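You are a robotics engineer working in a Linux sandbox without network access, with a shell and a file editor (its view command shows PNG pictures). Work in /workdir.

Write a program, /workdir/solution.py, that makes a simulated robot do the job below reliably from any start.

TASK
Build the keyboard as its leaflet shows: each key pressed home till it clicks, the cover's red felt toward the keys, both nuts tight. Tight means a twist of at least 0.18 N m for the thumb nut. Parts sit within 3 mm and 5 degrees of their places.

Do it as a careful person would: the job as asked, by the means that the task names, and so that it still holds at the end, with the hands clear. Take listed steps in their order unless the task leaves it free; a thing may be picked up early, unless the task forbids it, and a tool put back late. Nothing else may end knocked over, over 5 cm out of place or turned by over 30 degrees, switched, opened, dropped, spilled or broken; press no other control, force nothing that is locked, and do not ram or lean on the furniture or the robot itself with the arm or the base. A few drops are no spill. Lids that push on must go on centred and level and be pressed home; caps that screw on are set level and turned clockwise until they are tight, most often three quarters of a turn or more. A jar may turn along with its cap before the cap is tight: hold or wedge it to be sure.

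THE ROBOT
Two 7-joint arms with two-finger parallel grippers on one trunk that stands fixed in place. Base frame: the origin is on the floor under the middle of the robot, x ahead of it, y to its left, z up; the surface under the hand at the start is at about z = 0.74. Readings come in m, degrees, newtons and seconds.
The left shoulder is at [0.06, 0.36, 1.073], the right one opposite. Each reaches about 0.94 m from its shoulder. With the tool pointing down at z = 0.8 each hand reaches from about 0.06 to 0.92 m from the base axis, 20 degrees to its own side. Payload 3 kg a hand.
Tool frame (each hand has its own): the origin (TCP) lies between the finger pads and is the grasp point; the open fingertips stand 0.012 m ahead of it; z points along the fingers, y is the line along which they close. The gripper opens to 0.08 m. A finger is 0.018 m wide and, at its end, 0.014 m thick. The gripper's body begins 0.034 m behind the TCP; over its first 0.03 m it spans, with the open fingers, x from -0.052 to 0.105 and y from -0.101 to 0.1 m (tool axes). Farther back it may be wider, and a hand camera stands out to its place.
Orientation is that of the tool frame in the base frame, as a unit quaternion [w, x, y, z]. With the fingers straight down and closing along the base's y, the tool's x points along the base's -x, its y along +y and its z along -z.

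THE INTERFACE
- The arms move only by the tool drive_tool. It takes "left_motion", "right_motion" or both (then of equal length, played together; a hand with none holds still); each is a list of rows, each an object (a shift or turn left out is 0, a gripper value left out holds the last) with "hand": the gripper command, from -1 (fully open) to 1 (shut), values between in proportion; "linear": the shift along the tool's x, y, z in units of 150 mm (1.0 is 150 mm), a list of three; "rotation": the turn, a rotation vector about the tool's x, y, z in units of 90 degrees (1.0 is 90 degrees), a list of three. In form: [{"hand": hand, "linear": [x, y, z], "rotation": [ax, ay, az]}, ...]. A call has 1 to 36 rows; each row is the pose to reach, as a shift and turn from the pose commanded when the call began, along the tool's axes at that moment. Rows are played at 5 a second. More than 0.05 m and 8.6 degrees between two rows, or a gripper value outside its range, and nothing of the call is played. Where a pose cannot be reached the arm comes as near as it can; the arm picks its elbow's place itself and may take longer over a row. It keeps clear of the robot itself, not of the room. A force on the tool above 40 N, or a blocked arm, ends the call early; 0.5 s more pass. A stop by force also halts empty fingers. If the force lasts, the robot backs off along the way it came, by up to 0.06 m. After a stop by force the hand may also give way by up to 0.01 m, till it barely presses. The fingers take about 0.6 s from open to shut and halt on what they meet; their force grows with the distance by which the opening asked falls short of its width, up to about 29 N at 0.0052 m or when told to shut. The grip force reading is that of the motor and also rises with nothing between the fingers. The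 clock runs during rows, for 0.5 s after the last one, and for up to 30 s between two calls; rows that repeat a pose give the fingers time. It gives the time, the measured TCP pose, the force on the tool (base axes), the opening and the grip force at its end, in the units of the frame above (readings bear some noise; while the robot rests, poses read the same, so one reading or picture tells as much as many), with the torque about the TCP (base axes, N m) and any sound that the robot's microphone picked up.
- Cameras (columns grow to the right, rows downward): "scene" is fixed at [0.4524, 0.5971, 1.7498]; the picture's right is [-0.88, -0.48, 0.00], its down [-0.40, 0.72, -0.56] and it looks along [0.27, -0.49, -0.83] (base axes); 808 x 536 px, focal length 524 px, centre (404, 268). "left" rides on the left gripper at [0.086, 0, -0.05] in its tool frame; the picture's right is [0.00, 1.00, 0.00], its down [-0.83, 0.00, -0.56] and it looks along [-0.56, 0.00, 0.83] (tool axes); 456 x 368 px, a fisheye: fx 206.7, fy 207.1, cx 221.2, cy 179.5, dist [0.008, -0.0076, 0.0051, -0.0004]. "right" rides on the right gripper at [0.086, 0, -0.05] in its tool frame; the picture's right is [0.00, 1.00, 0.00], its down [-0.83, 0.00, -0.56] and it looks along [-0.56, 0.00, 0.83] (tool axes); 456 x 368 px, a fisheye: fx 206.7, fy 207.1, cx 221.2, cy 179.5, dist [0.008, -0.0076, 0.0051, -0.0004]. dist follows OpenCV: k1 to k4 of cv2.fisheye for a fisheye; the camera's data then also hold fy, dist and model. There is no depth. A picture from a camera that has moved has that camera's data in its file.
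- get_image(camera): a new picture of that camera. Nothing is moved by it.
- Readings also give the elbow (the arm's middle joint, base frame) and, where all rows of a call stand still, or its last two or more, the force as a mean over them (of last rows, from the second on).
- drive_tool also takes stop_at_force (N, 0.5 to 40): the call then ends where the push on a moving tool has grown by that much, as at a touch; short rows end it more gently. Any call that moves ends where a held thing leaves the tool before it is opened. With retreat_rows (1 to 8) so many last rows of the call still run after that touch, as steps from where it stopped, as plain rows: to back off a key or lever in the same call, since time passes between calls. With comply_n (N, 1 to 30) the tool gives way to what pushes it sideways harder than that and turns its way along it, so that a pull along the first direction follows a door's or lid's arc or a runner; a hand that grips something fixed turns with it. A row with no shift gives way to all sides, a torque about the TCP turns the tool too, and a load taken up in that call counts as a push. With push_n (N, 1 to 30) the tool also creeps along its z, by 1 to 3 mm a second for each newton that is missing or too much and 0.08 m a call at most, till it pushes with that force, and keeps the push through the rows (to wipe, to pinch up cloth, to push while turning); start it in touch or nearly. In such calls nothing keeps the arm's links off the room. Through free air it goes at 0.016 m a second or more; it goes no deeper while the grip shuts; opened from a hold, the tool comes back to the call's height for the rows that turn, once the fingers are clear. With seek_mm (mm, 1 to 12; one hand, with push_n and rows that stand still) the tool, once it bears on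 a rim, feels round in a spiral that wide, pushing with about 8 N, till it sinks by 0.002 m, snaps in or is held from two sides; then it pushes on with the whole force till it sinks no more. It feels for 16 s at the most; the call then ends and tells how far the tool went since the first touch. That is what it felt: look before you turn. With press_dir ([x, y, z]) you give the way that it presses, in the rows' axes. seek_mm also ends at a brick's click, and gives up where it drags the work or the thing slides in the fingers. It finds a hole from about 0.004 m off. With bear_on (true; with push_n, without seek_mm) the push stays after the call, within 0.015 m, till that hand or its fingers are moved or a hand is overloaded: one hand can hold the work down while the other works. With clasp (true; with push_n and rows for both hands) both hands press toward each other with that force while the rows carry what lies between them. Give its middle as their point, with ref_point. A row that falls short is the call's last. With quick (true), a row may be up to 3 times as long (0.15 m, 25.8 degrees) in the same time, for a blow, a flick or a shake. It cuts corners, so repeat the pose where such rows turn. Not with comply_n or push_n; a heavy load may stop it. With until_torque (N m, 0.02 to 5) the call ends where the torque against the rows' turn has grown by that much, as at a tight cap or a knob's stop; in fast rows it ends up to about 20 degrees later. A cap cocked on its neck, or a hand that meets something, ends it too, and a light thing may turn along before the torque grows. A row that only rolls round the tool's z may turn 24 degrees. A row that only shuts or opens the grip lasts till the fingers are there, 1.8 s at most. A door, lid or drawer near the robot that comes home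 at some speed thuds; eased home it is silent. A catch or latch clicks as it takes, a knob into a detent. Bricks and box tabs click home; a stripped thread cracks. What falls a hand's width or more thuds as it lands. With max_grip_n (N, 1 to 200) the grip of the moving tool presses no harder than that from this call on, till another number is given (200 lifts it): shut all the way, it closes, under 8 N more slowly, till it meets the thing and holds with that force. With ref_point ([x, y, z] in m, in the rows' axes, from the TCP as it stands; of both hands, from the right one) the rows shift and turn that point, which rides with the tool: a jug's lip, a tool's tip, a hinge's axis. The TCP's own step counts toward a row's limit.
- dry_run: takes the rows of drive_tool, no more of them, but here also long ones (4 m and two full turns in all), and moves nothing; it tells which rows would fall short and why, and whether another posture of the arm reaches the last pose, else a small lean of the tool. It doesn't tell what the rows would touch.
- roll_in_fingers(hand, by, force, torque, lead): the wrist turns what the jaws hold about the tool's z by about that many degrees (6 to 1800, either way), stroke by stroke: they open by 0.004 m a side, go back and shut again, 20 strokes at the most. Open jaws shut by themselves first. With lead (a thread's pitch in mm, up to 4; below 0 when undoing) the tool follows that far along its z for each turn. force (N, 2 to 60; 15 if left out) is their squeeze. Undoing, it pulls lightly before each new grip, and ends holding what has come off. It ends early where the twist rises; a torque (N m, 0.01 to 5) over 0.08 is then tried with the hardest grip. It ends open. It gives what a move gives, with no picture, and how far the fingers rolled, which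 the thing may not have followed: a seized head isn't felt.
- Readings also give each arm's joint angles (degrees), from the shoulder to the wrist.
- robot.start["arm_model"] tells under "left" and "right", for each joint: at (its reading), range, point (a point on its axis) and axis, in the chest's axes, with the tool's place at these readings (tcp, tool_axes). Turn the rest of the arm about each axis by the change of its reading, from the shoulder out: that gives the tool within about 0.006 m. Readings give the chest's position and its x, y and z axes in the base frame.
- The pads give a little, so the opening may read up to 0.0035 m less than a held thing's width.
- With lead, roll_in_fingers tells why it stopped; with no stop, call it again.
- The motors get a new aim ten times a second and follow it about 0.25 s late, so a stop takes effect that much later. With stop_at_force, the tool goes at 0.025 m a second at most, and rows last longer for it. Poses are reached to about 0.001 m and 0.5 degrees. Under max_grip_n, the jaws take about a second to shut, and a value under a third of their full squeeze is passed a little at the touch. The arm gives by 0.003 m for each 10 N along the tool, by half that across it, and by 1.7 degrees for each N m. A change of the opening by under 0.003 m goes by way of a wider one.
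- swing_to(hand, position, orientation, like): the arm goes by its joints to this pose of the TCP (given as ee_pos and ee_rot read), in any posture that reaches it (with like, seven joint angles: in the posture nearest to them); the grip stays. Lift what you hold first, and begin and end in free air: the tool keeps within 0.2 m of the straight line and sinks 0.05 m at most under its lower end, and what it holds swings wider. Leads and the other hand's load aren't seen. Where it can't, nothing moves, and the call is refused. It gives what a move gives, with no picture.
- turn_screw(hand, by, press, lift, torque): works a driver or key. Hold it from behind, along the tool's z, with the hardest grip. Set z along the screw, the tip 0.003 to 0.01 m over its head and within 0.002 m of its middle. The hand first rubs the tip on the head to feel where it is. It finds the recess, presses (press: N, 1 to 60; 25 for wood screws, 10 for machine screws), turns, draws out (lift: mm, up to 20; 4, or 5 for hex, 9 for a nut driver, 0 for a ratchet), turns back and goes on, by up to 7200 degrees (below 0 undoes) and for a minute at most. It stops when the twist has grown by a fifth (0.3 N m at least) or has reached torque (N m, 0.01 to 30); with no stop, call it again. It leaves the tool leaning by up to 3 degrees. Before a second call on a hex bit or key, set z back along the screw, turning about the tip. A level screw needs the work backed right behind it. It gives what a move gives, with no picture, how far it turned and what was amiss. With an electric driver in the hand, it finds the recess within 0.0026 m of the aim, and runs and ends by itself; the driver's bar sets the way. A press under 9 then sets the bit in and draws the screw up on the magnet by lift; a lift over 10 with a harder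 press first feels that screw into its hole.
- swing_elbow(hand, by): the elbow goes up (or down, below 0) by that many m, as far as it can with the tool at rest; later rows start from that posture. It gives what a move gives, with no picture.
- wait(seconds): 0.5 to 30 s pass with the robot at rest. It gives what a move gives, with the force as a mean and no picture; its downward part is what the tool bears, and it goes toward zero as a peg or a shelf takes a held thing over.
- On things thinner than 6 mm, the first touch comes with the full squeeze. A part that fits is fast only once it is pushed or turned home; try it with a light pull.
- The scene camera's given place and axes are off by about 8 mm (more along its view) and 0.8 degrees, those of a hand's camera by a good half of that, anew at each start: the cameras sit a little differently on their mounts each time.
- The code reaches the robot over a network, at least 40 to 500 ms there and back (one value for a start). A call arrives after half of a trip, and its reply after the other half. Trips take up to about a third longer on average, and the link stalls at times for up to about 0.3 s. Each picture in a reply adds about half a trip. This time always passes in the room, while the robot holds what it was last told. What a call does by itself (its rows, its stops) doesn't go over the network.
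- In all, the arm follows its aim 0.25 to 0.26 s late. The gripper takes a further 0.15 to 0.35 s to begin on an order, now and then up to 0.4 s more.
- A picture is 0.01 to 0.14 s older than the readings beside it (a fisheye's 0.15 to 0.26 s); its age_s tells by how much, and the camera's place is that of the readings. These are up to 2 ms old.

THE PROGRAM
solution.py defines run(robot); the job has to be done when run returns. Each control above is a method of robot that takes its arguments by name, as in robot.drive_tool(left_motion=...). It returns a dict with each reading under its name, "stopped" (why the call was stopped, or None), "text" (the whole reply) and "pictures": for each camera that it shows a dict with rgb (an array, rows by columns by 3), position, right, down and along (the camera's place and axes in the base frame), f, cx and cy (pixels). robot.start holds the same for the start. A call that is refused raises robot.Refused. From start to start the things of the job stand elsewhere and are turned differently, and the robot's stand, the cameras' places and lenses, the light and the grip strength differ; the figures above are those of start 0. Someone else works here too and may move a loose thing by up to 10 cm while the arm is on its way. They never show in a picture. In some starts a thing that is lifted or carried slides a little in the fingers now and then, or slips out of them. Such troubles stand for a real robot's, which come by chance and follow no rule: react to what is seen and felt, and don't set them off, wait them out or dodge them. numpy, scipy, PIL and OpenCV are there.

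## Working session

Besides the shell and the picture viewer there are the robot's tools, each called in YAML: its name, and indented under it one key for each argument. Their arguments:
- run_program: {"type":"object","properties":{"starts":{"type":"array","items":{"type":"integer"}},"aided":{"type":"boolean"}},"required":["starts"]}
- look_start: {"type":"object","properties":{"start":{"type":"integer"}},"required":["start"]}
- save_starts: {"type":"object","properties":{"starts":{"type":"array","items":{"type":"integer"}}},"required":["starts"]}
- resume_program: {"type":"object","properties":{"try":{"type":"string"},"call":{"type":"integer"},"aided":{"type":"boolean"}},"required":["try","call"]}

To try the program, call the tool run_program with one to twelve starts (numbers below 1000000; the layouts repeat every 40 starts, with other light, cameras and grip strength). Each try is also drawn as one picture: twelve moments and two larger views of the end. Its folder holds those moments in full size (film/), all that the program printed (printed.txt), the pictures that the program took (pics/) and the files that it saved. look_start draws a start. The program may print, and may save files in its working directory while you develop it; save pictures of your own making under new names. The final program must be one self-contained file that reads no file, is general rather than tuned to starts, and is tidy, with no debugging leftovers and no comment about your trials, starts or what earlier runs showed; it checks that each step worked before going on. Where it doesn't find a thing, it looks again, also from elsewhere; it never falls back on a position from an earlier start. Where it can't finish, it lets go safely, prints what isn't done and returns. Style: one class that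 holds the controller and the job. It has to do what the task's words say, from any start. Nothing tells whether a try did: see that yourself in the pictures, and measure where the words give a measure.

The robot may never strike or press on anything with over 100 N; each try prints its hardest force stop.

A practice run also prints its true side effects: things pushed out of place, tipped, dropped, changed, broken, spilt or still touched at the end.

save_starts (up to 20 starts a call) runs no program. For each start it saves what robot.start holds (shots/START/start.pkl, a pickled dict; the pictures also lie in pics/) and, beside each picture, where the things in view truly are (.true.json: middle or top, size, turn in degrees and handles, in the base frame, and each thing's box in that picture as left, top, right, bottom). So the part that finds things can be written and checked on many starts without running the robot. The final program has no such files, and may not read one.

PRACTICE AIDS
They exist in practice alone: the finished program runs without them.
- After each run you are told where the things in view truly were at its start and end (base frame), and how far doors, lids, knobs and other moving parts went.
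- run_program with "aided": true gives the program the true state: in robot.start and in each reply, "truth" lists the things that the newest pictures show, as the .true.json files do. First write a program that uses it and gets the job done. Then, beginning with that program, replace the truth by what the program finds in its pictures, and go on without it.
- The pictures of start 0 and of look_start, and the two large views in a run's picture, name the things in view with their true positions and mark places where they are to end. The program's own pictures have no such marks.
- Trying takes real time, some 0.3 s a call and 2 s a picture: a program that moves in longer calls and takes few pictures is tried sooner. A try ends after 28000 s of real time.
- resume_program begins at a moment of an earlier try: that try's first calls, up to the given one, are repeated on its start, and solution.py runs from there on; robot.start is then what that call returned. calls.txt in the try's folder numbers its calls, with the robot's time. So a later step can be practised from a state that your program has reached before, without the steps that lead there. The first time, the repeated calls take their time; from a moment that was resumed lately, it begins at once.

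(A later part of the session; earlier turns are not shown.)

```bash
cd /workdir && cat src/g_reach.py src/h_plan.py
```

```text
# ---------------------------------------------------------------- where a hand can go

SIDE = {"left": 1, "right": -1}
SHOULDERS = {hand: np.array([0.06, 0.36 * side, 1.073]) for hand, side in SIDE.items()}
POINTING_DOWN = turn(Y, 180)
OPEN = 80 * MM
EYE = np.array([86, 0, -50]) * MM
CHART_CORNER, CHART_CELLS = np.array([0.15, -0.85]), (1050, 1700)
BODY_POINTS = np.vstack([solid(*HAND_BODY, spacing=12 * MM).points, *HAND_BODY,
                         box([1], range(-96, 97, 12), [-35])])
FINGER_POINTS = np.vstack([solid(*fingers(0)[2:], spacing=5 * MM).points, *fingers(0)[2:],
                           box((-4, 4), (5, 9), [12.4])])


def wrist_of(hand, tools):
    """Where the wrist joint lies for tool poses (n x 4 x 4), with the elbow upright."""
    along = tools[:, :3, 2]
    flange = tools[:, :3, 3] - 0.2072 * along - SHOULDERS[hand]
    return flange - 0.088 * unit(flange - along * np.sum(flange * along, axis=1, keepdims=True))


def arm_strain(hand, tools):
    """How awkward tool poses are for an arm: 0 at ease, infinite out of reach."""
    wrist, along = wrist_of(hand, tools), tools[:, :3, 2]
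    span = np.linalg.norm(wrist, axis=1)
    forearm = np.arcsin(wrist[:, 2] / span) - np.arccos(np.clip((span ** 2 + 0.0476) / (0.7856 * span), -1, 1))
    bend = wrap(np.degrees(forearm - np.arctan2(along[:, 2], np.sum(along * unit(wrist * [1, 1, 0]), axis=1))) - 12)
    roll = abs(wrist_roll(hand, tools))
    strain = (ramp(span, 0.68, 0.715) + 2 * ramp(bend, 20, -25) + ramp(roll, 100, 150)
              + ramp(-SIDE[hand] * tools[:, 1, 3], 0, 0.25))
    possible = (span < 0.716) & (span > 0.25) & (bend > -26) & (roll < 152)
    return np.where(possible & (wrist[:, 2] + SHOULDERS[hand][2] > CASE_Z + 0.08), strain, np.inf)


def upright_yaw(tools):
    """The heading of tools once their lean is taken out; 0 with the camera toward the robot."""
    x, z = tools[..., :3, 0], tools[..., :3, 2]
    level = x[..., :2] + z[..., :2] * x[..., 2:] / (1 - z[..., 2:])
    return np.degrees(np.arctan2(-level[..., 1], -level[..., 0]))


def wrist_roll(hand, tools):
    """The last joint's angle from the middle of its range, as a turn about the vertical."""
    offset = tools[..., :3, 3] - 0.2 * tools[..., :3, 2] - SHOULDERS[hand]
    return wrap(upright_yaw(tools) - np.degrees(np.arctan2(offset[..., 1], offset[..., 0])) + 45 * SIDE[hand])


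def between(hand, start, end, shares):
    """Tool poses on the way from one to another, turning the way that the wrist allows."""
    leans = [turn_of(turn_onto(-Z, pose[:3, 2])) for pose in (start, end)]
    first, sweep = upright_yaw(start), wrap(upright_yaw(end) - upright_yaw(start))
    sweep += 360 * round((wrist_roll(hand, end) - wrist_roll(hand, start) - sweep) / 360)
    return np.array([shift(start[:3, 3] + s * (end[:3, 3] - start[:3, 3])) @ turn(leans[0] + s * (leans[1] - leans[0]))
                     @ turn(Z, first + s * sweep) @ POINTING_DOWN for s in shares])


def draw_heights(members):
    """A chart (1 mm cells) of the heights of the table and of (solid, pose) members on it."""
    heights = np.full(CHART_CELLS, TABLE_Z, np.float32)
    for shape, pose in members:
        if not np.array_equal(getattr(shape, "drawn_at", None), pose):
            placed = assembled([(shape, pose)])
            low, high = (np.clip((end(placed.corners[:, :2], axis=0) - CHART_CORNER) / MM + more, 0, CHART_CELLS).astype(int)
                         for end, more in ((np.min, 0), (np.max, 2)))
            cells = np.dstack(np.mgrid[low[0]:high[0], low[1]:high[1]]) * MM + CHART_CORNER
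            shape.drawn_at, shape.area = pose.copy(), np.s_[low[0]:high[0], low[1]:high[1]]
            shape.drawn = np.array([top_of(placed, row) for row in cells]).reshape(cells.shape[:2])
        heights[shape.area] = np.maximum(heights[shape.area], shape.drawn)
    return heights


def height_at(heights, points):
    cells = np.clip(((points[..., :2] - CHART_CORNER) / MM + 0.5).astype(int), 0, np.array(CHART_CELLS) - 1)
    return heights[cells[..., 0], cells[..., 1]]


def make_chart(heights, case):
    """What the hand must keep off: heights, also widened for its fingers and for its body."""
    near, wide = (cv2.dilate(heights, cv2.getStructuringElement(cv2.MORPH_ELLIPSE, (n, n))) for n in (3, 13))
    return Record(heights=heights, near=near, wide=wide, case=case)


def stand_distance(case, points):
    """How far points are from the ledge and the leaflets that lean back over it."""
    x = (points - case[:3, 3]) @ case[:3, 0] - LEDGE_X
    z = points[..., 2] - case[2, 3]
    return np.maximum(np.maximum(-x, LEDGE_Z[0] - z), (z - LEDGE_Z[1]) * 0.54 - x * 0.84)


def place_points(tools, points):
    return points @ tools[:, :3, :3].transpose(0, 2, 1) + tools[:, None, :3, 3]


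def hand_points(tools, opening):
    """Points on the fingers and on the body of the hand, for each tool pose."""
    finger = place_points(tools, FINGER_POINTS * [1, 0, 1])
    aside = (FINGER_POINTS[:, 1] + np.reshape(opening, (-1, 1)) / 2)[..., None] * tools[:, None, :3, 1]
    return np.hstack([finger + aside, finger - aside]), place_points(tools, BODY_POINTS)


def room(chart, tools, opening, load=None):
    """How far the hand, and the points of its load, stay above or off everything at tool poses."""
    finger, body = hand_points(tools, opening)
    groups = [(finger, chart.near, 0), (body, chart.wide, 2 * MM)]
    if load is not None:
        groups.append((place_points(tools, load), chart.near, 0))
    return np.min([np.minimum(points[..., 2] - height_at(heights, points), stand_distance(chart.case, points))
                   .min(axis=1, initial=1) - margin for points, heights, margin in groups], axis=0)


def room_from(shape, pose, tools, opening):
    """How far the hand stays off one solid."""
    points = np.hstack(hand_points(inverse(pose) @ tools, opening))
    return distance_to(shape, points.reshape(-1, 3)).reshape(points.shape[:2]).min(axis=1, initial=1)


def way_points(hand, start, end, cell=12 * MM):
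    distance, degrees = gap(start, end)
    count = 2 + int(max(distance / cell, degrees / 6, abs(wrist_roll(hand, end) - wrist_roll(hand, start)) / 6))
    return between(hand, start, end, np.linspace(0, 1, count))


def find_route(chart, hand, start, end, opening, load=None):
    """Corners of a free way between two tool poses, or None."""
    ends = np.array([start, end])
    needed = np.clip(room(chart, ends, opening, load).min() - 2 * MM, -5 * MM, 8 * MM)

    def raised(pose, height, back):
        local = carry(inverse(chart.case), pose[:3, 3])
        return shift(max(height - pose[2, 3], 0) * Z - np.clip(local[0], 0, back) * chart.case[:3, 0]) @ pose

    for height, back in ((0, 0), (0.84, 0), (0.84, 0.05), (0.88, 0.05), (0.82, 0.12), (0.92, 0.12), (1.0, 0.2)):
        corners = [start, raised(start, height, back), raised(end, height, back), end]
        legs = [way_points(hand, a, b) for a, b in zip(corners, corners[1:])]
        middle = legs[1][2:-2] if height == 0 else legs[1]
        if (room(chart, np.concatenate(legs), opening, load).min() >= needed
                and room(chart, middle, opening, load).min(initial=1) >= 10 * MM):
            return [b for a, b in zip(corners, corners[1:]) if a is not b and not np.allclose(a, b)] or [end]
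    return None


@functools.cache
def camera_stances(distance):
    """Tool poses that have the origin in the upper part of the picture, and how awkward each is."""
    found = []
    for yaw, pitch, ahead, aside in itertools.product(range(0, 360, 15), (0, 12, -12, 24, -24), (26, 10), (0, 22, -22)):
        look = (turn(Y, -ahead) @ turn(X, aside))[:3, 2]
        found.append((turn(Z, yaw) @ POINTING_DOWN @ turn(Y, pitch) @ shift(-EYE - distance * look),
                      abs(pitch) / 40 + abs(aside) / 40))
    return [np.array(column) for column in zip(*found)]


def view_options(chart, hand, start, point, toward, distance, yaw=None):
    """Yields costs and tool poses for looking at a point from about the direction toward."""
    tools, costs = camera_stances(distance)
    tools = shift(point) @ tools
    eyes = place_points(tools, EYE[None])[:, 0]
    costs = (costs + arm_strain(hand, tools) + np.degrees(np.arccos(np.clip(unit(eyes - point) @ unit(toward), -1, 1))) / 12
             + abs(wrist_roll(hand, tools) - wrist_roll(hand, start)) / 120
             + (0 if yaw is None else abs(wrap(upright_yaw(tools) - yaw)) / 20))
    for i in np.argsort(costs)[:300]:
        sight = point + np.outer(np.linspace(0.15, 1, 20), eyes[i] - point)
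        if (costs[i] < np.inf and room(chart, tools[[i]], OPEN)[0] > 18 * MM and stand_distance(chart.case, sight).min() > 8 * MM
                and (sight[:, 2] > height_at(chart.wide, sight)).all()):
            yield costs[i], tools[i]


# ---------------------------------------------------------------- grips and what to do with them

PITCHES = [0] + [sign * pitch for pitch in (8, 16, 24, 31, 38, 43, 48, 58) for sign in (1, -1)]
DEPTHS = {"white": (4.2, 5.5, 10, 14), "black": (5.5, 10, 16), "cover": (8,), "nut": (6.5, 9.5)}
LEAST_ROOM, RELEASE, HOME = 1.2 * MM, 7 * MM, 1.4 * MM
LONGEST_PUSH, PUSH_GAP = 55 * MM, 4 * MM
TWISTS = (25, -25, 45, -45, 60, -60)

# How a part may be set down on its way, and how far from that it may lean and still fall into it.
RESTS = {"white": [(np.eye(4), 0), (turn(Y, -90), 0)],
         "black": [(np.eye(4), 0), (np.eye(4), 14), (turn(X, 90), 0)],
         "cover": [(np.eye(4), 0)],
         "nut": [(np.eye(4), 0), (np.eye(4), 16), (turn(Y, 90), 0), (turn(Y, 90), 8)]}


@functools.cache
def grips_of(name):
    """All grips of a kind of part: the tool's pose in the part's axes, and how good each is."""
    kind, found = KINDS[name], []
    pad = box(np.linspace(-9, 9, 13), [0], np.linspace(-7, 12.4, 14))
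    for axis, sides, place, size in kind.holds:
        width = size @ axis
        for side, flip, pitch, depth in itertools.product(sides, (1, -1), PITCHES, DEPTHS[kind.family]):
            pose = np.eye(4)
            pose[:3, :3] = np.array([np.cross(flip * axis, -side), flip * axis, -side]).T
            pose = pose @ turn(Y, pitch)
            offsets = carry(pose, pad)
            level = offsets @ side - (offsets @ side).min()
            touching = level <= depth * MM
            pose[:3, 3] = (place - offsets[touching].mean(axis=0)
                           + side * (abs(size @ side) / 2 - depth * MM + level[touching].mean()))
            lever = np.linalg.norm((place - kind.middle) * (1 - axis) * (1 - abs(side)))
            cost = (lever / (0.2 * kind.size.max()) + abs(pitch) / 40 + 12 / touching.sum() + (depth < 5)
                    + 2 * (width > 0.07))
            final = (side[2] > 0.9 and abs(pitch) < 35 and width < 0.07 and (lever < 26 * MM or name == "cover")
                     and (depth > 14 or kind.family != "black"))
            found.append((pose, width, cost, place, final, depth - 18 * abs(np.sin(np.radians(pitch))) > 1.5))
    pose, width, cost, place, final, deep = map(np.array, zip(*found))
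    keep = np.concatenate([room_from(kind.shape, np.eye(4), pose[i:i + 100], width[i:i + 100] + 2 * MM) > 0
                           for i in range(0, len(pose), 100)])
    return Record(pose=pose[keep], width=width[keep], cost=cost[keep], place=place[keep], final=final[keep],
                  deep=deep[keep])


def alike_poses(name, pose):
    """The poses in which a part would look and fit the same."""
    if name == "nut":
        level = pose @ turn(Z, heading(pose[2, :2]))
        return [level @ turn(Z, spin) for spin in range(0, 180, 15)]
    return [pose]


def way_out(chart, hand, tool, opening, shape, pose):
    """The shift that takes the hand well clear of a part and of all else, or None."""
    shares = np.array([0.05, 0.1, 0.2, 0.35, 0.5, 0.75, 1])
    for wanted, slant in itertools.product((14 * MM, 5 * MM), (0, 0.2, 0.45, 0.8)):
        offset = unit(Z - slant * chart.case[:3, 0]) * 55 * MM
        tools = np.array([shift(offset * share) @ tool for share in shares])
        if ((room(chart, tools, opening) > np.maximum(LEAST_ROOM, wanted * shares ** 2)).all()
                and arm_strain(hand, tools).max() < np.inf and room_from(shape, pose, tools, opening).min() > 0):
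            return offset
    return None


def pick_options(scene, name, pose, twists=(0,)):
    """The ways to grip a part where it lies, cheapest first.

    With a twist, the fingers come down askew and turn the part into line as they shut.
    """
    kind, grips, options = KINDS[name], grips_of(name), []
    for alike, twist in itertools.product(alike_poses(name, pose), twists):
        tools = alike @ grips.pose
        index = np.flatnonzero((abs(tools[:, 2, 1]) < 0.62) & (tools[:, 2, 2] < -0.45) & (grips.deep | (not twist)))
        tools, pivots = tools[index], carry(alike, grips.place[index])
        slope = np.arcsin(tools[:, 2, 1])
        excess = np.clip(slope, -0.17, 0.17) - slope
        change = np.tile(np.eye(4), (len(index), 1, 1))
        change[:, :3, :3] = turn(Z, twist)[:3, :3] @ Rotation.from_rotvec(
            unit(np.cross(tools[:, :3, 1], Z)) * excess[:, None]).as_matrix()
        change[:, :3, 3] = pivots - np.einsum("nij,nj->ni", change[:, :3, :3], pivots)
        tools = change @ tools
        strains = {hand: arm_strain(hand, tools) for hand in SIDE}
        waiting = np.minimum(*strains.values()) < np.inf
        for spare, penalty in ((80 * MM, 3),) if twist else ((16 * MM, 0), (10 * MM, 0.3), (5.5 * MM, 1)):
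            chosen = np.flatnonzero(waiting)
            openings = np.minimum(grips.width[index[chosen]] + spare, OPEN)
            free = room(scene.chart, tools[chosen], openings) > LEAST_ROOM
            if twist:
                free[free] = room_from(kind.shape, alike, tools[chosen[free]], OPEN) > 2 * MM
            waiting[chosen[free]] = False
            for i, opening in zip(chosen[free], openings[free]):
                if twist and not sweeps_freely(scene.chart, kind, alike, pivots[i], twist):
                    continue
                cost = grips.cost[index[i]] + penalty + abs(twist) / 30 + 4 * abs(excess[i]) + 1 + tools[i, 2, 2]
                options += [Record(hand=hand, index=index[i], tool=tools[i], opening=opening, part=alike,
                                   twist=twist, square=not twist and abs(excess[i]) < 0.04, cost=cost + strain[i])
                            for hand, strain in strains.items()
                            if strain[i] < np.inf]
    return sorted(options, key=lambda option: option.cost)


def sweeps_freely(chart, kind, pose, pivot, twist):
    swings = np.array([shift(pivot) @ turn(Z, twist * share) @ shift(-pivot) @ pose for share in (0.25, 0.5, 0.75, 1)])
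    points = place_points(swings, kind.shape.points)
    return (points[..., 2] - height_at(chart.heights, points)).min() > -4 * MM


def release_height(chart, tools, widths):
    """How far above its seat a part must be let go for the fingers to stay off its neighbours."""
    return np.maximum(0.6 * MM - np.minimum(*(room(chart, tools, widths + s) for s in (0, RELEASE + MM))), 0)


def seat_options(scene, name, seat, grips, widths):
    """For each hand, the cost of seating a part with each grip, and the turn of a round part."""
    spins = range(0, 360, 15) if name == "nut" else [0]
    highest = {"nut": 0, "cover": 12}.get(name, 6.5) * MM
    costs = {hand: [] for hand in SIDE}
    for spin in spins:
        tools = seat @ turn(Z, spin) @ grips
        lift = release_height(scene.chart, tools, widths)
        for hand in SIDE:
            strain = np.maximum(arm_strain(hand, tools), arm_strain(hand, shift(35 * MM * Z) @ tools))
            if name == "nut":
                strain = strain + np.minimum(sum(arm_strain(hand, seat @ turn(Z, spin + s) @ grips) for s in (30, -30)), 5)
            costs[hand].append(np.where(lift <= highest, strain + lift / (8 * MM), np.inf))
    return {hand: (np.min(cost, axis=0), np.array(spins)[np.argmin(cost, axis=0)]) for hand, cost in costs.items()}


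def free_spots(scene, near, radius):
    """Level, empty places to set a part down, the handiest first."""
    chart = scene.chart
    spots = carry(chart.case, plan_grid(np.array([-0.14, 0.02, 0]), 0.18, 0.45, 20 * MM).reshape(-1, 3))
    around = np.vstack([drum(0, 0, radius / MM * share, [0], sides=40) for share in np.linspace(0.1, 1, 8)])
    heights = height_at(chart.wide, spots[:, None] + around)
    spots[:, 2] = height_at(chart.heights, spots)
    level = (heights.max(axis=1) < spots[:, 2] + MM) & (heights.min(axis=1) > spots[:, 2] - MM) & (spots[:, 2] < BOARD_Z + MM)
    spots = spots[level]
    costs = (np.linalg.norm(spots - near, axis=1) / 0.3
             + np.min([abs(np.linalg.norm((spots - s)[:, :2], axis=1) - 0.57) for s in SHOULDERS.values()], axis=0) / 0.08)
    chosen = []
    for spot in spots[np.argsort(costs)]:
        if len(chosen) < 6 and all(np.linalg.norm(spot - other) > 0.08 for other in chosen):
            chosen.append(spot)
    return chosen


def set_down_options(scene, name, hand, rest, slack, grips, widths, near):
    """Poses in which a part can come to rest on a face, and for each grip the tool's pose and cost."""
    kind = KINDS[name]
    corners = carry(rest, kind.shape.corners)
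    lying, radius = shift(-corners[:, 2].min() * Z) @ rest, np.linalg.norm(corners[:, :2], axis=1).max()
    holds = []
    for grip in grips:
        tool = rest @ grip
        eased = turn(tool[:3, 1], -slack * np.sign(tool[2, 0])) @ rest
        holds.append(shift(-carry(eased, kind.shape.corners)[:, 2].min() * Z) @ eased @ grip)
    places = np.array([shift(spot) @ turn(Z, yaw) for spot in free_spots(scene, near, max(radius + 4 * MM, 0.04))
                       for yaw in range(0, 360, 30)]).reshape(-1, 4, 4)
    tools = (places[:, None] @ np.array(holds)).reshape(-1, 4, 4)
    costs = arm_strain(hand, tools) + 1 + tools[:, 2, 2] + np.linalg.norm(tools[:, :3, 3] - near, axis=1) / 0.3
    chosen = np.flatnonzero(costs < np.inf)
    openings = np.minimum(np.tile(widths, len(places))[chosen] + 10 * MM, OPEN)
    costs[chosen[room(scene.chart, tools[chosen], openings) < LEAST_ROOM]] = np.inf
    return places @ lying, tools.reshape(-1, len(grips), 4, 4), costs.reshape(-1, len(grips))


def moves_toward(scene, name, pose, seat, rests, twists=(0,), direct=True):
    """Yields moves that bring a part nearer to its seat, the best first.

    A move is a pick with a goal: the seat itself, or a place from where the part can go on,
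    resting in one of the ways that come earlier in rests.
    """
    grips, options = grips_of(name), pick_options(scene, name, pose, twists)
    final = [option for option in options if direct and option.square and grips.final[option.index]]
    if final:
        index = sorted({option.index for option in final})
        seating = seat_options(scene, name, seat, grips.pose[index], grips.width[index])
        costs = [option.cost + seating[option.hand][0][index.index(option.index)] for option in final]
        for i in np.argsort(costs)[:8]:
            if costs[i] < np.inf:
                option = final[i]
                spin = seating[option.hand][1][index.index(option.index)]
                yield Record(**{**vars(option), "cost": costs[i]}, goal=None, carries=1,
                             release=seat @ turn(Z, spin) @ grips.pose[option.index])
    for count, (rest, slack) in enumerate(rests):
        held, candidates, found = rest @ grips.pose, [], []
        fitting = (held[:, 2, 2] < -0.45) & (abs(held[:, 2, 1]) < 0.2) & (abs(held[:, 2, 0]) * 45 >= slack)
        for hand in SIDE:
            usable = {option.index: option for option in options[::-1] if option.hand == hand and fitting[option.index]}
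            usable = sorted(usable.values(), key=lambda option: option.cost + 2 * held[option.index, 2, 2])[:30]
            if usable:
                index = [option.index for option in usable]
                goals, tools, costs = set_down_options(scene, name, hand, rest, slack, grips.pose[index],
                                                       grips.width[index], pose[:3, 3])
                costs = costs + [option.cost for option in usable]
                candidates += [Record(**{**vars(usable[row.argmin()]), "cost": row.min()}, goal=goal, release=tool[row.argmin()])
                               for goal, tool, row in zip(goals, tools, costs) if row.min() < np.inf]
        earlier = [other for other in rests[:count] if not np.allclose(other[0], rest)]
        for move in sorted(candidates, key=lambda candidate: candidate.cost)[:12]:
            onward = next(moves_toward(scene, name, move.goal, seat, earlier), None)
            if onward:
                move.cost, move.carries = move.cost + onward.cost, onward.carries + 1
                found.append(move)
            if len(found) == (3 if scene.thorough else 1):
                break
        yield from sorted(found, key=lambda move: move.cost)


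def good_moves(scene, name, pose, seat, direct=True):
    """Yields the moves that the hand can also get to and away from, the best first."""
    for twists in ((0,), TWISTS):
        for move in moves_toward(scene, name, pose, seat, RESTS[KINDS[name].family], twists, direct):
            move.lift = way_out(scene.chart, move.hand, move.tool, move.opening, KINDS[name].shape, move.part)
            if move.lift is not None:
                yield move


# ---------------------------------------------------------------- pushing a part to where it can be gripped

def pushes_of(chart, kind, pose):
    """Yields pushes against a part's ends and sides, each with the pose that should come of it."""
    points, middle = carry(pose, kind.shape.points), carry(pose, kind.middle)
    long = unit(pose[:3, 0] * [1, 1, 0]) if kind.family != "nut" else chart.case[:3, 0]
    half = np.ptp(points @ long) / 2
    across, ends = np.cross(Z, long), (0,) if kind.family == "nut" else (0, half - 12 * MM, 12 * MM - half)
    choices = [(sign * long, 0, (30, 55, 90, 140, 200)) for sign in (1, -1)]
    choices += [(sign * across, end, (18, 30, 45)) for sign in (1, -1) for end in ends]
    for way, end, lengths in choices:
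        aside = np.cross(Z, way)
        faces = points[abs((points - middle - end * long) @ aside) < 14 * MM]
        faces = faces[faces @ way < (faces @ way).min() + 2 * MM]
        contact = (faces.min(axis=0) + faces.max(axis=0)) / 2 * [1, 1, 0] + faces[:, 2].max() * Z
        topples = contact[2] - points[:, 2].min() > 1.6 * np.ptp(points @ way)
        for length in () if topples else np.array(lengths) * MM:
            if end:
                pivot = middle - 0.42 * half ** 2 / end * long
                degrees = np.degrees(np.arctan(length / ((pivot - contact) @ aside)))
                steps = [shift(pivot) @ turn(Z, degrees * s) @ shift(-pivot) @ pose for s in np.linspace(0, 1, 8)]
            else:
                steps = [shift(way * length * s) @ pose for s in np.linspace(0, 1, 8)]
            swept = place_points(np.array(steps), kind.shape.points)
            clearance = (swept[..., 2] - height_at(chart.heights, swept)).min(axis=1)
            if clearance.min() < min(clearance[0], 0) - 3 * MM:
                break
            yield Record(way=way, contact=contact, length=length, outcome=steps[-1])


@functools.cache
def pusher_poses():
    """Tool poses and openings that put a fingertip before a top edge at the origin, to push along x."""
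    found = []
    for yaw, skew, pitch, side in itertools.product(range(0, 360, 90), (0, 13, -13), PITCHES[:-2], (0, 1, -1)):
        tool, opening = turn(Z, yaw + skew) @ POINTING_DOWN @ turn(Y, pitch), abs(side) * OPEN
        tips = carry(tool, np.vstack([(FINGER_POINTS + opening / 2 * Y) * [1, s, 1] for s in (1, -1) if s * side >= 0]))
        for dip, offset in itertools.product((9, 5), (0, 6, -6)):
            low = tips[tips[:, 2] < tips[:, 2].min() + (dip + 1) * MM]
            tip = [low[:, 0].max(), low[low[:, 0] > low[:, 0].max() - 4 * MM, 1].mean(), low[:, 2].min()]
            found.append((shift(np.array([-PUSH_GAP / MM, offset, -dip]) * MM - tip) @ tool, opening,
                          abs(pitch) / 40 + abs(skew) / 10 + abs(side) + (dip < 6) + abs(offset) / 8))
    return [np.array(column) for column in zip(*found)]


def place_pusher(chart, kind, pose, push):
    """Gives a push the best hand, opening and starting pose; says whether there is any."""
    tools, openings, costs = pusher_poses()
    tools = shift(push.contact) @ turn(Z, heading(push.way)) @ tools
    push.stroke = push.way * (min(push.length, LONGEST_PUSH) + PUSH_GAP)
    strains = {hand: np.maximum(arm_strain(hand, tools), arm_strain(hand, shift(push.stroke) @ tools)) for hand in SIDE}
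    costs = costs + np.minimum(*strains.values())
    palm_free = stand_distance(chart.case, place_points(tools, np.vstack(HAND_BODY))).min(axis=1) > 0
    for order in np.array_split(np.argsort(np.where(palm_free, costs, np.inf))[:np.sum(palm_free & (costs < np.inf))], 8):
        for share in (0, 1, 0.75, 0.5, 0.25):
            order = order[room(chart, shift(push.stroke * share) @ tools[order], openings[order]) > LEAST_ROOM]
        for i in order[:12]:
            push.hand, push.tool, push.opening = min(SIDE, key=lambda hand: strains[hand][i]), tools[i], openings[i]
            push.lift = way_out(chart, push.hand, push.tool, push.opening, kind.shape, pose)
            if push.lift is not None:
                return True
    return False


def best_push(scene, name, pose):
    """The first of a few short pushes after which a part should be free to grip, or None."""
    kind, chart, waiting, tried = KINDS[name], scene.chart, [], []

    def offer(start, earlier):
        for push in pushes_of(chart, kind, start):
            push.start, push.series = start, earlier + [push]
            push.rank = (sum(1 + each.length / 0.12 for each in push.series)
                         + 6 * ramp(carry(inverse(chart.case), push.outcome[:3, 3])[0], 0.05, 0.19))
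            waiting.append(push)
        waiting.sort(key=lambda push: -push.rank)

    offer(pose, [])
    while waiting and len(tried) < 45:
        push = waiting.pop()
        known = any(np.less(gap(push.outcome, other), (10 * MM, 6)).all() for other in tried)
        if not known and place_pusher(chart, kind, push.start, push):
            tried.append(push.outcome)
            outcome = settle(kind, push.outcome, chart.heights)
            if len(pick_options(scene, name, outcome, (0, 45, -45))) >= 4:
                return push.series[0]
            if len(push.series) < 3:
                offer(outcome, push.series)
    return None
```

```bash
cd /workdir && sed -n 1,380p src/i_job.py
```

```text
# ---------------------------------------------------------------- the controller and the job

PARKED = {hand: shift([0.38, 0.48 * side, 1.0]) @ POINTING_DOWN for hand, side in SIDE.items()}
# How far above its seat a part first meets the case, and from where down it is caught on its pins or studs.
ENTRY = {"white": (9.4 * MM, 7.8 * MM), "black": (18 * MM, 7.8 * MM), "cover": (21 * MM, 14 * MM), "nut": (11 * MM, 7.5 * MM)}
SEARCH_STEPS = np.array([(0, 0, 0), (0, 0, 0), (1.2, 0, 0), (-1.2, 0, 0), (0, 0.9, 0), (0, -0.9, 0)]) * MM
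THREAD_PITCH, THREAD_TURNS, TIGHT = 0.9 * MM, 6.5, 0.28
SURVEY_OFFSETS = ((0, 0), (50, 70), (-50, -70), (60, -40), (-30, 45))


class Setback(Exception):
    """Something did not go as planned; the step may be tried again."""


class Builder:
    """Drives the robot and keeps track of the case, the loose parts and the steps that are done."""

    def __init__(self, robot):
        self.robot, self.state = robot, robot.start
        self.mounts = {hand: np.eye(4) for hand in SIDE}
        self.bench = self.case = self.ground = None
        self.loose, self.seated, self.lost_at, self.doubted = [], [], [], []
        self.held = self.dropped = None
        self.unlatched, self.clicked = 0, False
        self.survey_offsets = itertools.cycle(SURVEY_OFFSETS)

    # ------------------------------------------------------------ readings and plain moves

    def tool(self, hand):
        w, x, y, z = self.state[f"{hand}_ee_rot"]
        pose = shift(self.state[f"{hand}_ee_pos"])
        pose[:3, :3] = Rotation.from_quat([x, y, z, w]).as_matrix()
        return pose

    def width(self, hand):
        return self.state[f"{hand}_width"]

    def rows(self, hand, poses):
        steps = inverse(self.tool(hand)) @ np.array(poses)
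        return [{"linear": (step[:3, 3] / 0.15).tolist(), "rotation": (turn_of(step) / 90).tolist()} for step in steps]

    def command(self, control, **arguments):
        """Calls one of the robot's controls and heeds what it heard and felt; says whether it was stopped early."""
        try:
            self.state = control(**arguments)
        except self.robot.Refused as refusal:
            raise Setback(f"the robot refused a move ({refusal})") from None
        heard, held = str(self.state.get("heard")), self.held
        self.unlatched = max(self.unlatched + heard.count("pop") - heard.count("snap"), 0)
        self.clicked |= "snap" in heard
        if held and self.width(held.hand) < held.width - 3.5 * MM:
            self.lost_at.append(self.tool(held.hand)[:3, 3])
            self.held, self.dropped = None, held.name
            raise Setback(f"the {held.name} left the fingers")
        return bool(self.state.get("stopped"))

    def drive(self, hand, rows, **options):
        return self.command(self.robot.drive_tool, **{f"{hand}_motion": rows}, **options)

    def open_to(self, hand, opening, **options):
        self.drive(hand, [{"hand": float(np.clip(1 - 2 * opening / OPEN, -1, 1))}], **options)

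    def glide(self, hand, target):
        """Moves through free air, starting and ending softly."""
        path = way_points(hand, self.tool(hand), target)
        degrees = sum(gap(a, b)[1] for a, b in zip(path, path[1:]))
        for end in (path[len(path) // 2], target) if degrees > 165 else (target,):
            distance, turned = gap(self.tool(hand), end)
            shares = np.linspace(0, 1, 2 + int(1.5 * max(distance / 0.07, turned / 17, 0.7)))[1:]
            rows = self.rows(hand, between(hand, self.tool(hand), end, shares ** 2 * (3 - 2 * shares)))
            if self.drive(hand, rows + rows[-1:] * 3, quick=True):
                raise Setback(f"the {hand} arm was stopped on its way")
        if np.greater(gap(self.tool(hand), target), (12 * MM, 5)).any():
            raise Setback(f"the {hand} arm fell short")

    def align(self, hand, target, tolerance):
        """Takes out what is left between the tool and a near pose."""
        for _ in range(4):
            distance, degrees = gap(self.tool(hand), target)
            if distance < tolerance and degrees < tolerance / MM:
                return
            share = 0.7 if distance < 2 * MM else 1
            self.drive(hand, self.rows(hand, between(hand, self.tool(hand), target, [share] * 2)))

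    def feel(self, hand, offset, force, pace=2.5 * MM, slow_for=15 * MM):
        """Shifts the tool, the last part slowly, and stops at a touch; says whether it touched."""
        length = np.linalg.norm(offset)
        fast = max(length - slow_for, 0)
        marks = np.concatenate([np.linspace(0, fast, 1 + int(np.ceil(fast / (5 * MM))))[1:],
                                np.linspace(fast, length, 2 + int((length - fast) / pace))[1:], [length]])
        poses = [shift(unit(offset) * mark) @ self.tool(hand) for mark in marks]
        return self.drive(hand, self.rows(hand, poses), stop_at_force=force)

    def rise(self, hand, offset):
        """Takes the tool straight away from where it worked."""
        self.glide(hand, shift(offset) @ self.tool(hand))

    def can_follow(self, hand, corners):
        """Whether the arm can go through the given poses from where it is."""
        poses = [self.tool(hand)]
        for corner in corners:
            poses += list(between(hand, poses[-1], corner, (0.25, 0.5, 0.75, 1)))
        rows, last = self.rows(hand, poses[1:]), np.zeros(3)
        for row in rows:
            rotation = np.array(row["rotation"])
            last = min(rotation, rotation - 4 * unit(rotation), key=lambda r: np.linalg.norm(r - last))
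            row["rotation"] = last.tolist()
        try:
            return f"{hand} hand would fall short" not in self.robot.dry_run(**{f"{hand}_motion": rows})
        except self.robot.Refused:
            return False

    def route(self, hand, start, target, chart):
        load = carry(self.held.pose, KINDS[self.held.name].shape.points) if self.held and self.held.hand == hand else None
        return find_route(chart, hand, start, target, self.width(hand), load)

    def travel(self, hand, target):
        """Brings the tool to a pose by a way that is clear of all that is known."""
        self.clear_other(hand)
        corners = self.route(hand, self.tool(hand), target, self.chart())
        if corners is None:
            raise Setback(f"no free way for the {hand} hand")
        for corner in corners:
            self.glide(hand, corner)

    def park(self, hand):
        if gap(self.tool(hand), PARKED[hand])[0] > 0.02:
            for corner in self.route(hand, self.tool(hand), PARKED[hand], self.chart()) or [
                    shift([-0.05, 0, 0.08]) @ self.tool(hand), PARKED[hand]]:
                self.glide(hand, corner)

    def clear_other(self, hand):
        self.park("left" if hand == "right" else "right")

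    # ------------------------------------------------------------ what is where

    def built(self):
        """The solids of the case and of what is already in it."""
        return [(CASE, self.case)] + [(KINDS[name].shape, self.case @ seat) for name, seat in self.seated]

    def bulk(self):
        return [(CASE_BULK, self.case)] + self.built()[1:]

    def blockers(self, point, without=None):
        near = [part for part in self.loose if part is not without and np.linalg.norm(part.pose[:3, 3] - point) < 0.15]
        return self.bulk() + [(STAND, self.bench)] + [(KINDS[part.name].shape, part.pose) for part in near]

    def chart(self, without=None, steps=None):
        """The heights of all things but one, with the given steps taken as done."""
        members = [(FURNITURE, self.bench), (CASE_BULK, self.case)]
        members += [(KINDS[name].shape, self.case @ seat) for name, seat in (self.seated if steps is None else steps)]
        members += [(KINDS[part.name].shape, part.pose) for part in self.loose if part is not without]
        return make_chart(draw_heights(members), self.bench)

    def missing(self):
        """How many parts of each family are neither in place nor known to lie anywhere."""
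        names = [name for name, _ in self.seated] + [part.name for part in self.loose]
        return {family: sum(name in NAMES[family] for name, _ in STEPS) - sum(name in NAMES[family] for name in names)
                for family in FOOTPRINTS}

    # ------------------------------------------------------------ looking

    def photograph(self, hand):
        """Takes a picture once the arm has come to rest."""
        for _ in range(4):
            before = self.tool(hand)
            self.command(self.robot.wait, seconds=0.5)
            if np.less(gap(before, self.tool(hand)), (0.6 * MM, 0.2)).all():
                break
        picture = self.robot.get_image(camera=hand)["pictures"][hand]
        return make_view(picture, self.mounts[hand], self.tool(hand), self.width(hand))

    def look(self, hands, point, toward, distance, yaw=None):
        """Takes a picture of a point from about a direction, with the hand that does it best; or None."""
        chart, options = self.chart(), []
        for hand in hands:
            idle = gap(self.tool(hand), PARKED[hand])[0] < 0.02
            options += [(cost + idle, hand, tool) for cost, tool in itertools.islice(
                view_options(chart, hand, self.tool(hand), point, toward, distance, yaw), 12)]
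        for _, hand, tool in sorted(options, key=lambda option: option[0]):
            corners = self.route(hand, self.tool(hand), tool, chart)
            self.clear_other(hand)
            if corners and self.can_follow(hand, corners):
                for corner in corners:
                    self.glide(hand, corner)
                if self.width(hand) < OPEN - 4 * MM:
                    self.open_to(hand, OPEN)
                return self.photograph(hand)
        return None

    def find_case(self):
        """Finds the case, and with it how each camera really sits on its hand."""
        middle, spots = np.array([0.7, 0, CASE_Z]), []
        for offset in (0, 0.08, -0.08, 0.16):
            for hand in SIDE:
                spots.append(spot_case(self.photograph(hand), middle, 0.16, 0.3))
            best = max(spots, key=lambda spot: spot.score)
            if best.score > 0.3:
                break
            for hand, side in SIDE.items():
                self.glide(hand, shift([0.48 + offset, 0.22 * side, 1.0]) @ POINTING_DOWN)
        self.bench = self.case = best.pose
        sightings = []
        for hand, side in SIDE.items():
            for yaw, distance in ((0, 0.19), (-80 * side, 0.17), (-35 * side, 0.21), (30 * side, 0.2)):
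                if sum(sighting[0] == hand for sighting in sightings) < 3:
                    view = self.look([hand], carry(self.case, 20 * MM * Y), turn(Z, yaw)[:3, :3] @ [-0.45, 0, 1], distance, yaw)
                    borne, pose = sight_case(view, self.case) if view else (0, None)
                    if borne > 0.42:
                        sightings.append((hand, view.given, inverse(view.pose) @ pose))
        if {sighting[0] for sighting in sightings} != set(SIDE):
            raise Setback("the case was not found")
        self.case, self.mounts = solve_mounts(sightings, self.case)
        self.bench = self.case
        self.ground = draw_heights([(BOARD, self.bench)])

    def weighed(self, views):
        """The views that could be taken, each with its evidence of loose parts."""
        views = [view for view in views if view]
        if not views:
            raise Setback("no pose to look from")
        for view in views:
            weigh_evidence(view, self.bench, self.bulk())
        return views

    def finds(self, views, grid, wanted, without=None):
        known = [part for part in self.loose if part is not without]
        return search(views, grid, self.ground, self.bulk() + [(STAND, self.bench)], known, wanted)

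    def survey(self):
        """Looks over the whole table for the parts that are missing, from other places each time."""
        views, offset = [], next(self.survey_offsets)
        for hand, side in SIDE.items():
            for x, y in ((50, 85), (50, 250), (50, 410), (-185, 410), (-185, 250), (-185, 85)):
                point = carry(self.bench, np.array([x + offset[0], 20 + side * y + offset[1], -14]) * MM)
                views.append(self.look([hand], point, [-0.45, 0, 1], 0.23, yaw=0))
        grid = carry(self.bench, plan_grid(np.array([-0.07, 0.02, 0]), 0.33, 0.58, 2 * MM))
        self.loose += self.finds(self.weighed(views), grid, self.missing())

    def search_case(self):
        """Looks for the dropped part on the case."""
        middle = carry(self.case, np.array([10, 20, 15]) * MM)
        views = self.weighed([self.look(SIDE, middle + 0.06 * np.multiply(toward, [0, 1, 0]), toward, 0.17)
                              for toward in ([-0.6, 0.3, 1], [0.25, 0.5, 1], [-0.6, -0.3, 1], [0.25, -0.5, 1])])
        part = find_perched(views, self.dropped, middle, 0.15, 0.2, self.built())
        if part:
            self.loose.append(part)

    def look_for_missing(self, rounds):
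        """Looks where things went missing, and then everywhere."""
        while self.lost_at:
            point = self.lost_at.pop() * [1, 1, 0] + BOARD_Z * Z
            for toward in ([-0.3, 0, 1], [-0.3, 0.5, 1], [-0.3, -0.5, 1]):
                if any(self.missing().values()):
                    views = self.weighed([self.look(SIDE, point, toward, 0.23)])
                    self.loose += self.finds(views, plan_grid(point, 0.22, 0.22, 2 * MM), self.missing())
        if self.dropped and self.missing()[KINDS[self.dropped].family]:
            self.search_case()
        for _ in range(rounds):
            if any(self.missing().values()):
                self.survey()

    def forget(self, part):
        self.loose = [other for other in self.loose if other is not part]

    def check_neighbours(self, views, part):
        """Makes sure that the other parts in view are still where they were."""
        gone = [other for other in self.loose if other is not part and has_gone(views, other)
                and all(gap(other.pose, pose)[0] > 4 * MM for pose in self.doubted)]
        for other in gone:
            self.forget(other)
            self.doubted.append(other.pose)
            self.lost_at.append(other.pose[:3, 3])
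        if gone:
            raise Setback(f"a {gone[0].name} has been moved")

    def inspect(self, part):
        """Looks at a part closely from two sides, to be sure what it is and how it lies."""
        kind, point = KINDS[part.name], part.pose[:3, 3]
        long = unit(part.pose[:3, np.argmax(kind.size * (1 - abs(part.pose[2, :3])))] * [1, 1, 0])
        sides = [way * np.cross(long, Z) if kind.family != "nut" else np.array([-0.6, 1.1 * way, 0]) for way in (1, -1)]
        by_case = distance_to(CASE_BULK, carry(inverse(self.case) @ part.pose, kind.shape.points)).min() < 8 * MM
        perched = part.perched or (by_case and self.dropped in NAMES[kind.family])
        views = self.weighed([self.look(SIDE, point, Z + 0.55 * side, 0.11 + 0.45 * kind.size.max())
                              for side in sides + perched * [-X]])
        found = [identify(views, kind.family, point, heading(long), self.ground, self.blockers(point, part), part)]
        if found[0].borne < 0.55 and not part.perched:
            found += self.finds(views, plan_grid(point, 0.11, 0.11, 2 * MM), {kind.family: 1}, part)
        found = [each for each in found if credible(each)]
        if perched:
            name = self.dropped if self.dropped in NAMES[kind.family] else part.name
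            found += filter(None, [find_perched(views, name, point, 0.09, 0.09, self.built(), [part.pose])])
        if not found:
            self.forget(part)
            self.lost_at.append(point)
            raise Setback(f"the {part.name} is no longer where it was")
        best = max(found, key=lambda each: each.score - 0.08 * each.perched)
        if best.name == "no-notch key" and best.pose[:3, 0] @ part.pose[:3, 0] < 0:
            best.pose = best.pose @ turn(Z, 180)
        vars(part).update(vars(best), inspected=True, views=views)
        self.check_neighbours(views, part)

    def confirm(self, hand, part):
        """Checks from above a part that it still lies as it did; gives the small change of its pose."""
        view, = self.weighed([self.photograph(hand)])
        blockers = self.blockers(part.pose[:3, 3], part)
        alone = fit_resting([view], part.name, part.pose, self.ground, blockers)
        if has_gone([view], part) or np.greater(gap(alone, part.pose), (3 * MM, 6 if part.name != "nut" else 180)).any():
            part.inspected = False
            raise Setback(f"the {part.name} has been moved")
        self.check_neighbours([view], part)
        before, part.pose = part.pose, fit_resting(part.views + [view], part.name, part.pose, self.ground, blockers)
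        return shift(part.pose[:3, 3] - before[:3, 3]) if part.name == "nut" else part.pose @ inverse(before)

    def sight_load(self):
        """Measures how the held part sits in the fingers; gives the picture."""
        held = self.held
        view = self.photograph(held.hand)
        held.pose, slid = fit_held(view, held.name, held.gripped)
        if slid:
            held.gripped = held.pose
        return view

    def sight_seat(self, view):
        """Measures the case again, in the same picture as the part over it."""
        shape = assembled([(solid_, inverse(self.case) @ pose) for solid_, pose in self.built()])
        blockers = [(KINDS[self.held.name].shape, view.tool @ self.held.pose)]
        pose = fit([view], shape, self.case, (3, 3, 0.25, 0.2, 0.2, 1), (6, 4, 3, 2, 1.5), blockers, prior=self.bench)
        if support([view], shape, pose, blockers)[0] > 0.3:
            self.case = pose

    # ------------------------------------------------------------ handling a part

    def choose_move(self, part, seat, direct=True):
        """The best move for a part that the arm can really make, or None."""
        scene, chart = Record(chart=self.chart(part), thorough=True), self.chart()
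        for move in itertools.islice(good_moves(scene, part.name, part.pose, seat, direct), 14):
            hand, hover, above = move.hand, shift(move.lift) @ move.tool, shift(40 * MM * Z) @ move.release
            corners = find_route(chart, hand, self.tool(hand), hover, move.opening)
            self.clear_other(hand)
            if corners and self.can_follow(hand, corners + [move.tool, hover, above, move.release]):
                return move
        return None

    def pick(self, part, move):
        hand, grips = move.hand, grips_of(part.name)
        self.travel(hand, shift(move.lift) @ move.tool)
        tool = self.confirm(hand, part) @ move.tool
        self.open_to(hand, move.opening)
        self.align(hand, shift(move.lift) @ tool, 1.2 * MM)
        touched = self.feel(hand, -move.lift, 4)
        part.inspected = False
        if touched and gap(self.tool(hand), tool)[0] > 2 * MM:
            self.glide(hand, shift(move.lift) @ tool)
            raise Setback(f"the hand touched something on its way to the {part.name}")
        if not touched:
            self.align(hand, tool, 0.8 * MM)
        self.open_to(hand, 0, max_grip_n=200)
        if not -3 * MM < self.width(hand) - grips.width[move.index] < 1.5 * MM:
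            self.open_to(hand, move.opening)
            self.rise(hand, move.lift)
            raise Setback(f"the fingers did not get the {part.name} squarely")
        self.forget(part)
        miss = inverse(tool) @ self.tool(hand)
        pose = inverse(grips.pose[move.index] @ shift(miss[:3, 3] * [1, 0, 1]) @ turn(Y, turn_of(miss)[1]))
        self.held = Record(hand=hand, name=part.name, width=self.width(hand), pose=pose, gripped=pose)
        clear = shift(move.lift) @ self.tool(hand)
        if part.perched and self.feel(hand, 14 * MM * Z, 12, pace=2 * MM):
            self.let_go(RELEASE, part.pose, perched=True)
            self.glide(hand, clear)
            raise Setback(f"the {part.name} is stuck")
        self.glide(hand, clear)
        self.sight_load()

    def let_go(self, spare, pose, perched=False):
        """Opens the fingers on the held part, which from then on counts as lying at a pose."""
        held, self.held = self.held, None
        part = Record(name=held.name, pose=pose, inside=0.8, inspected=False, perched=perched, rivals={}, views=[])
```

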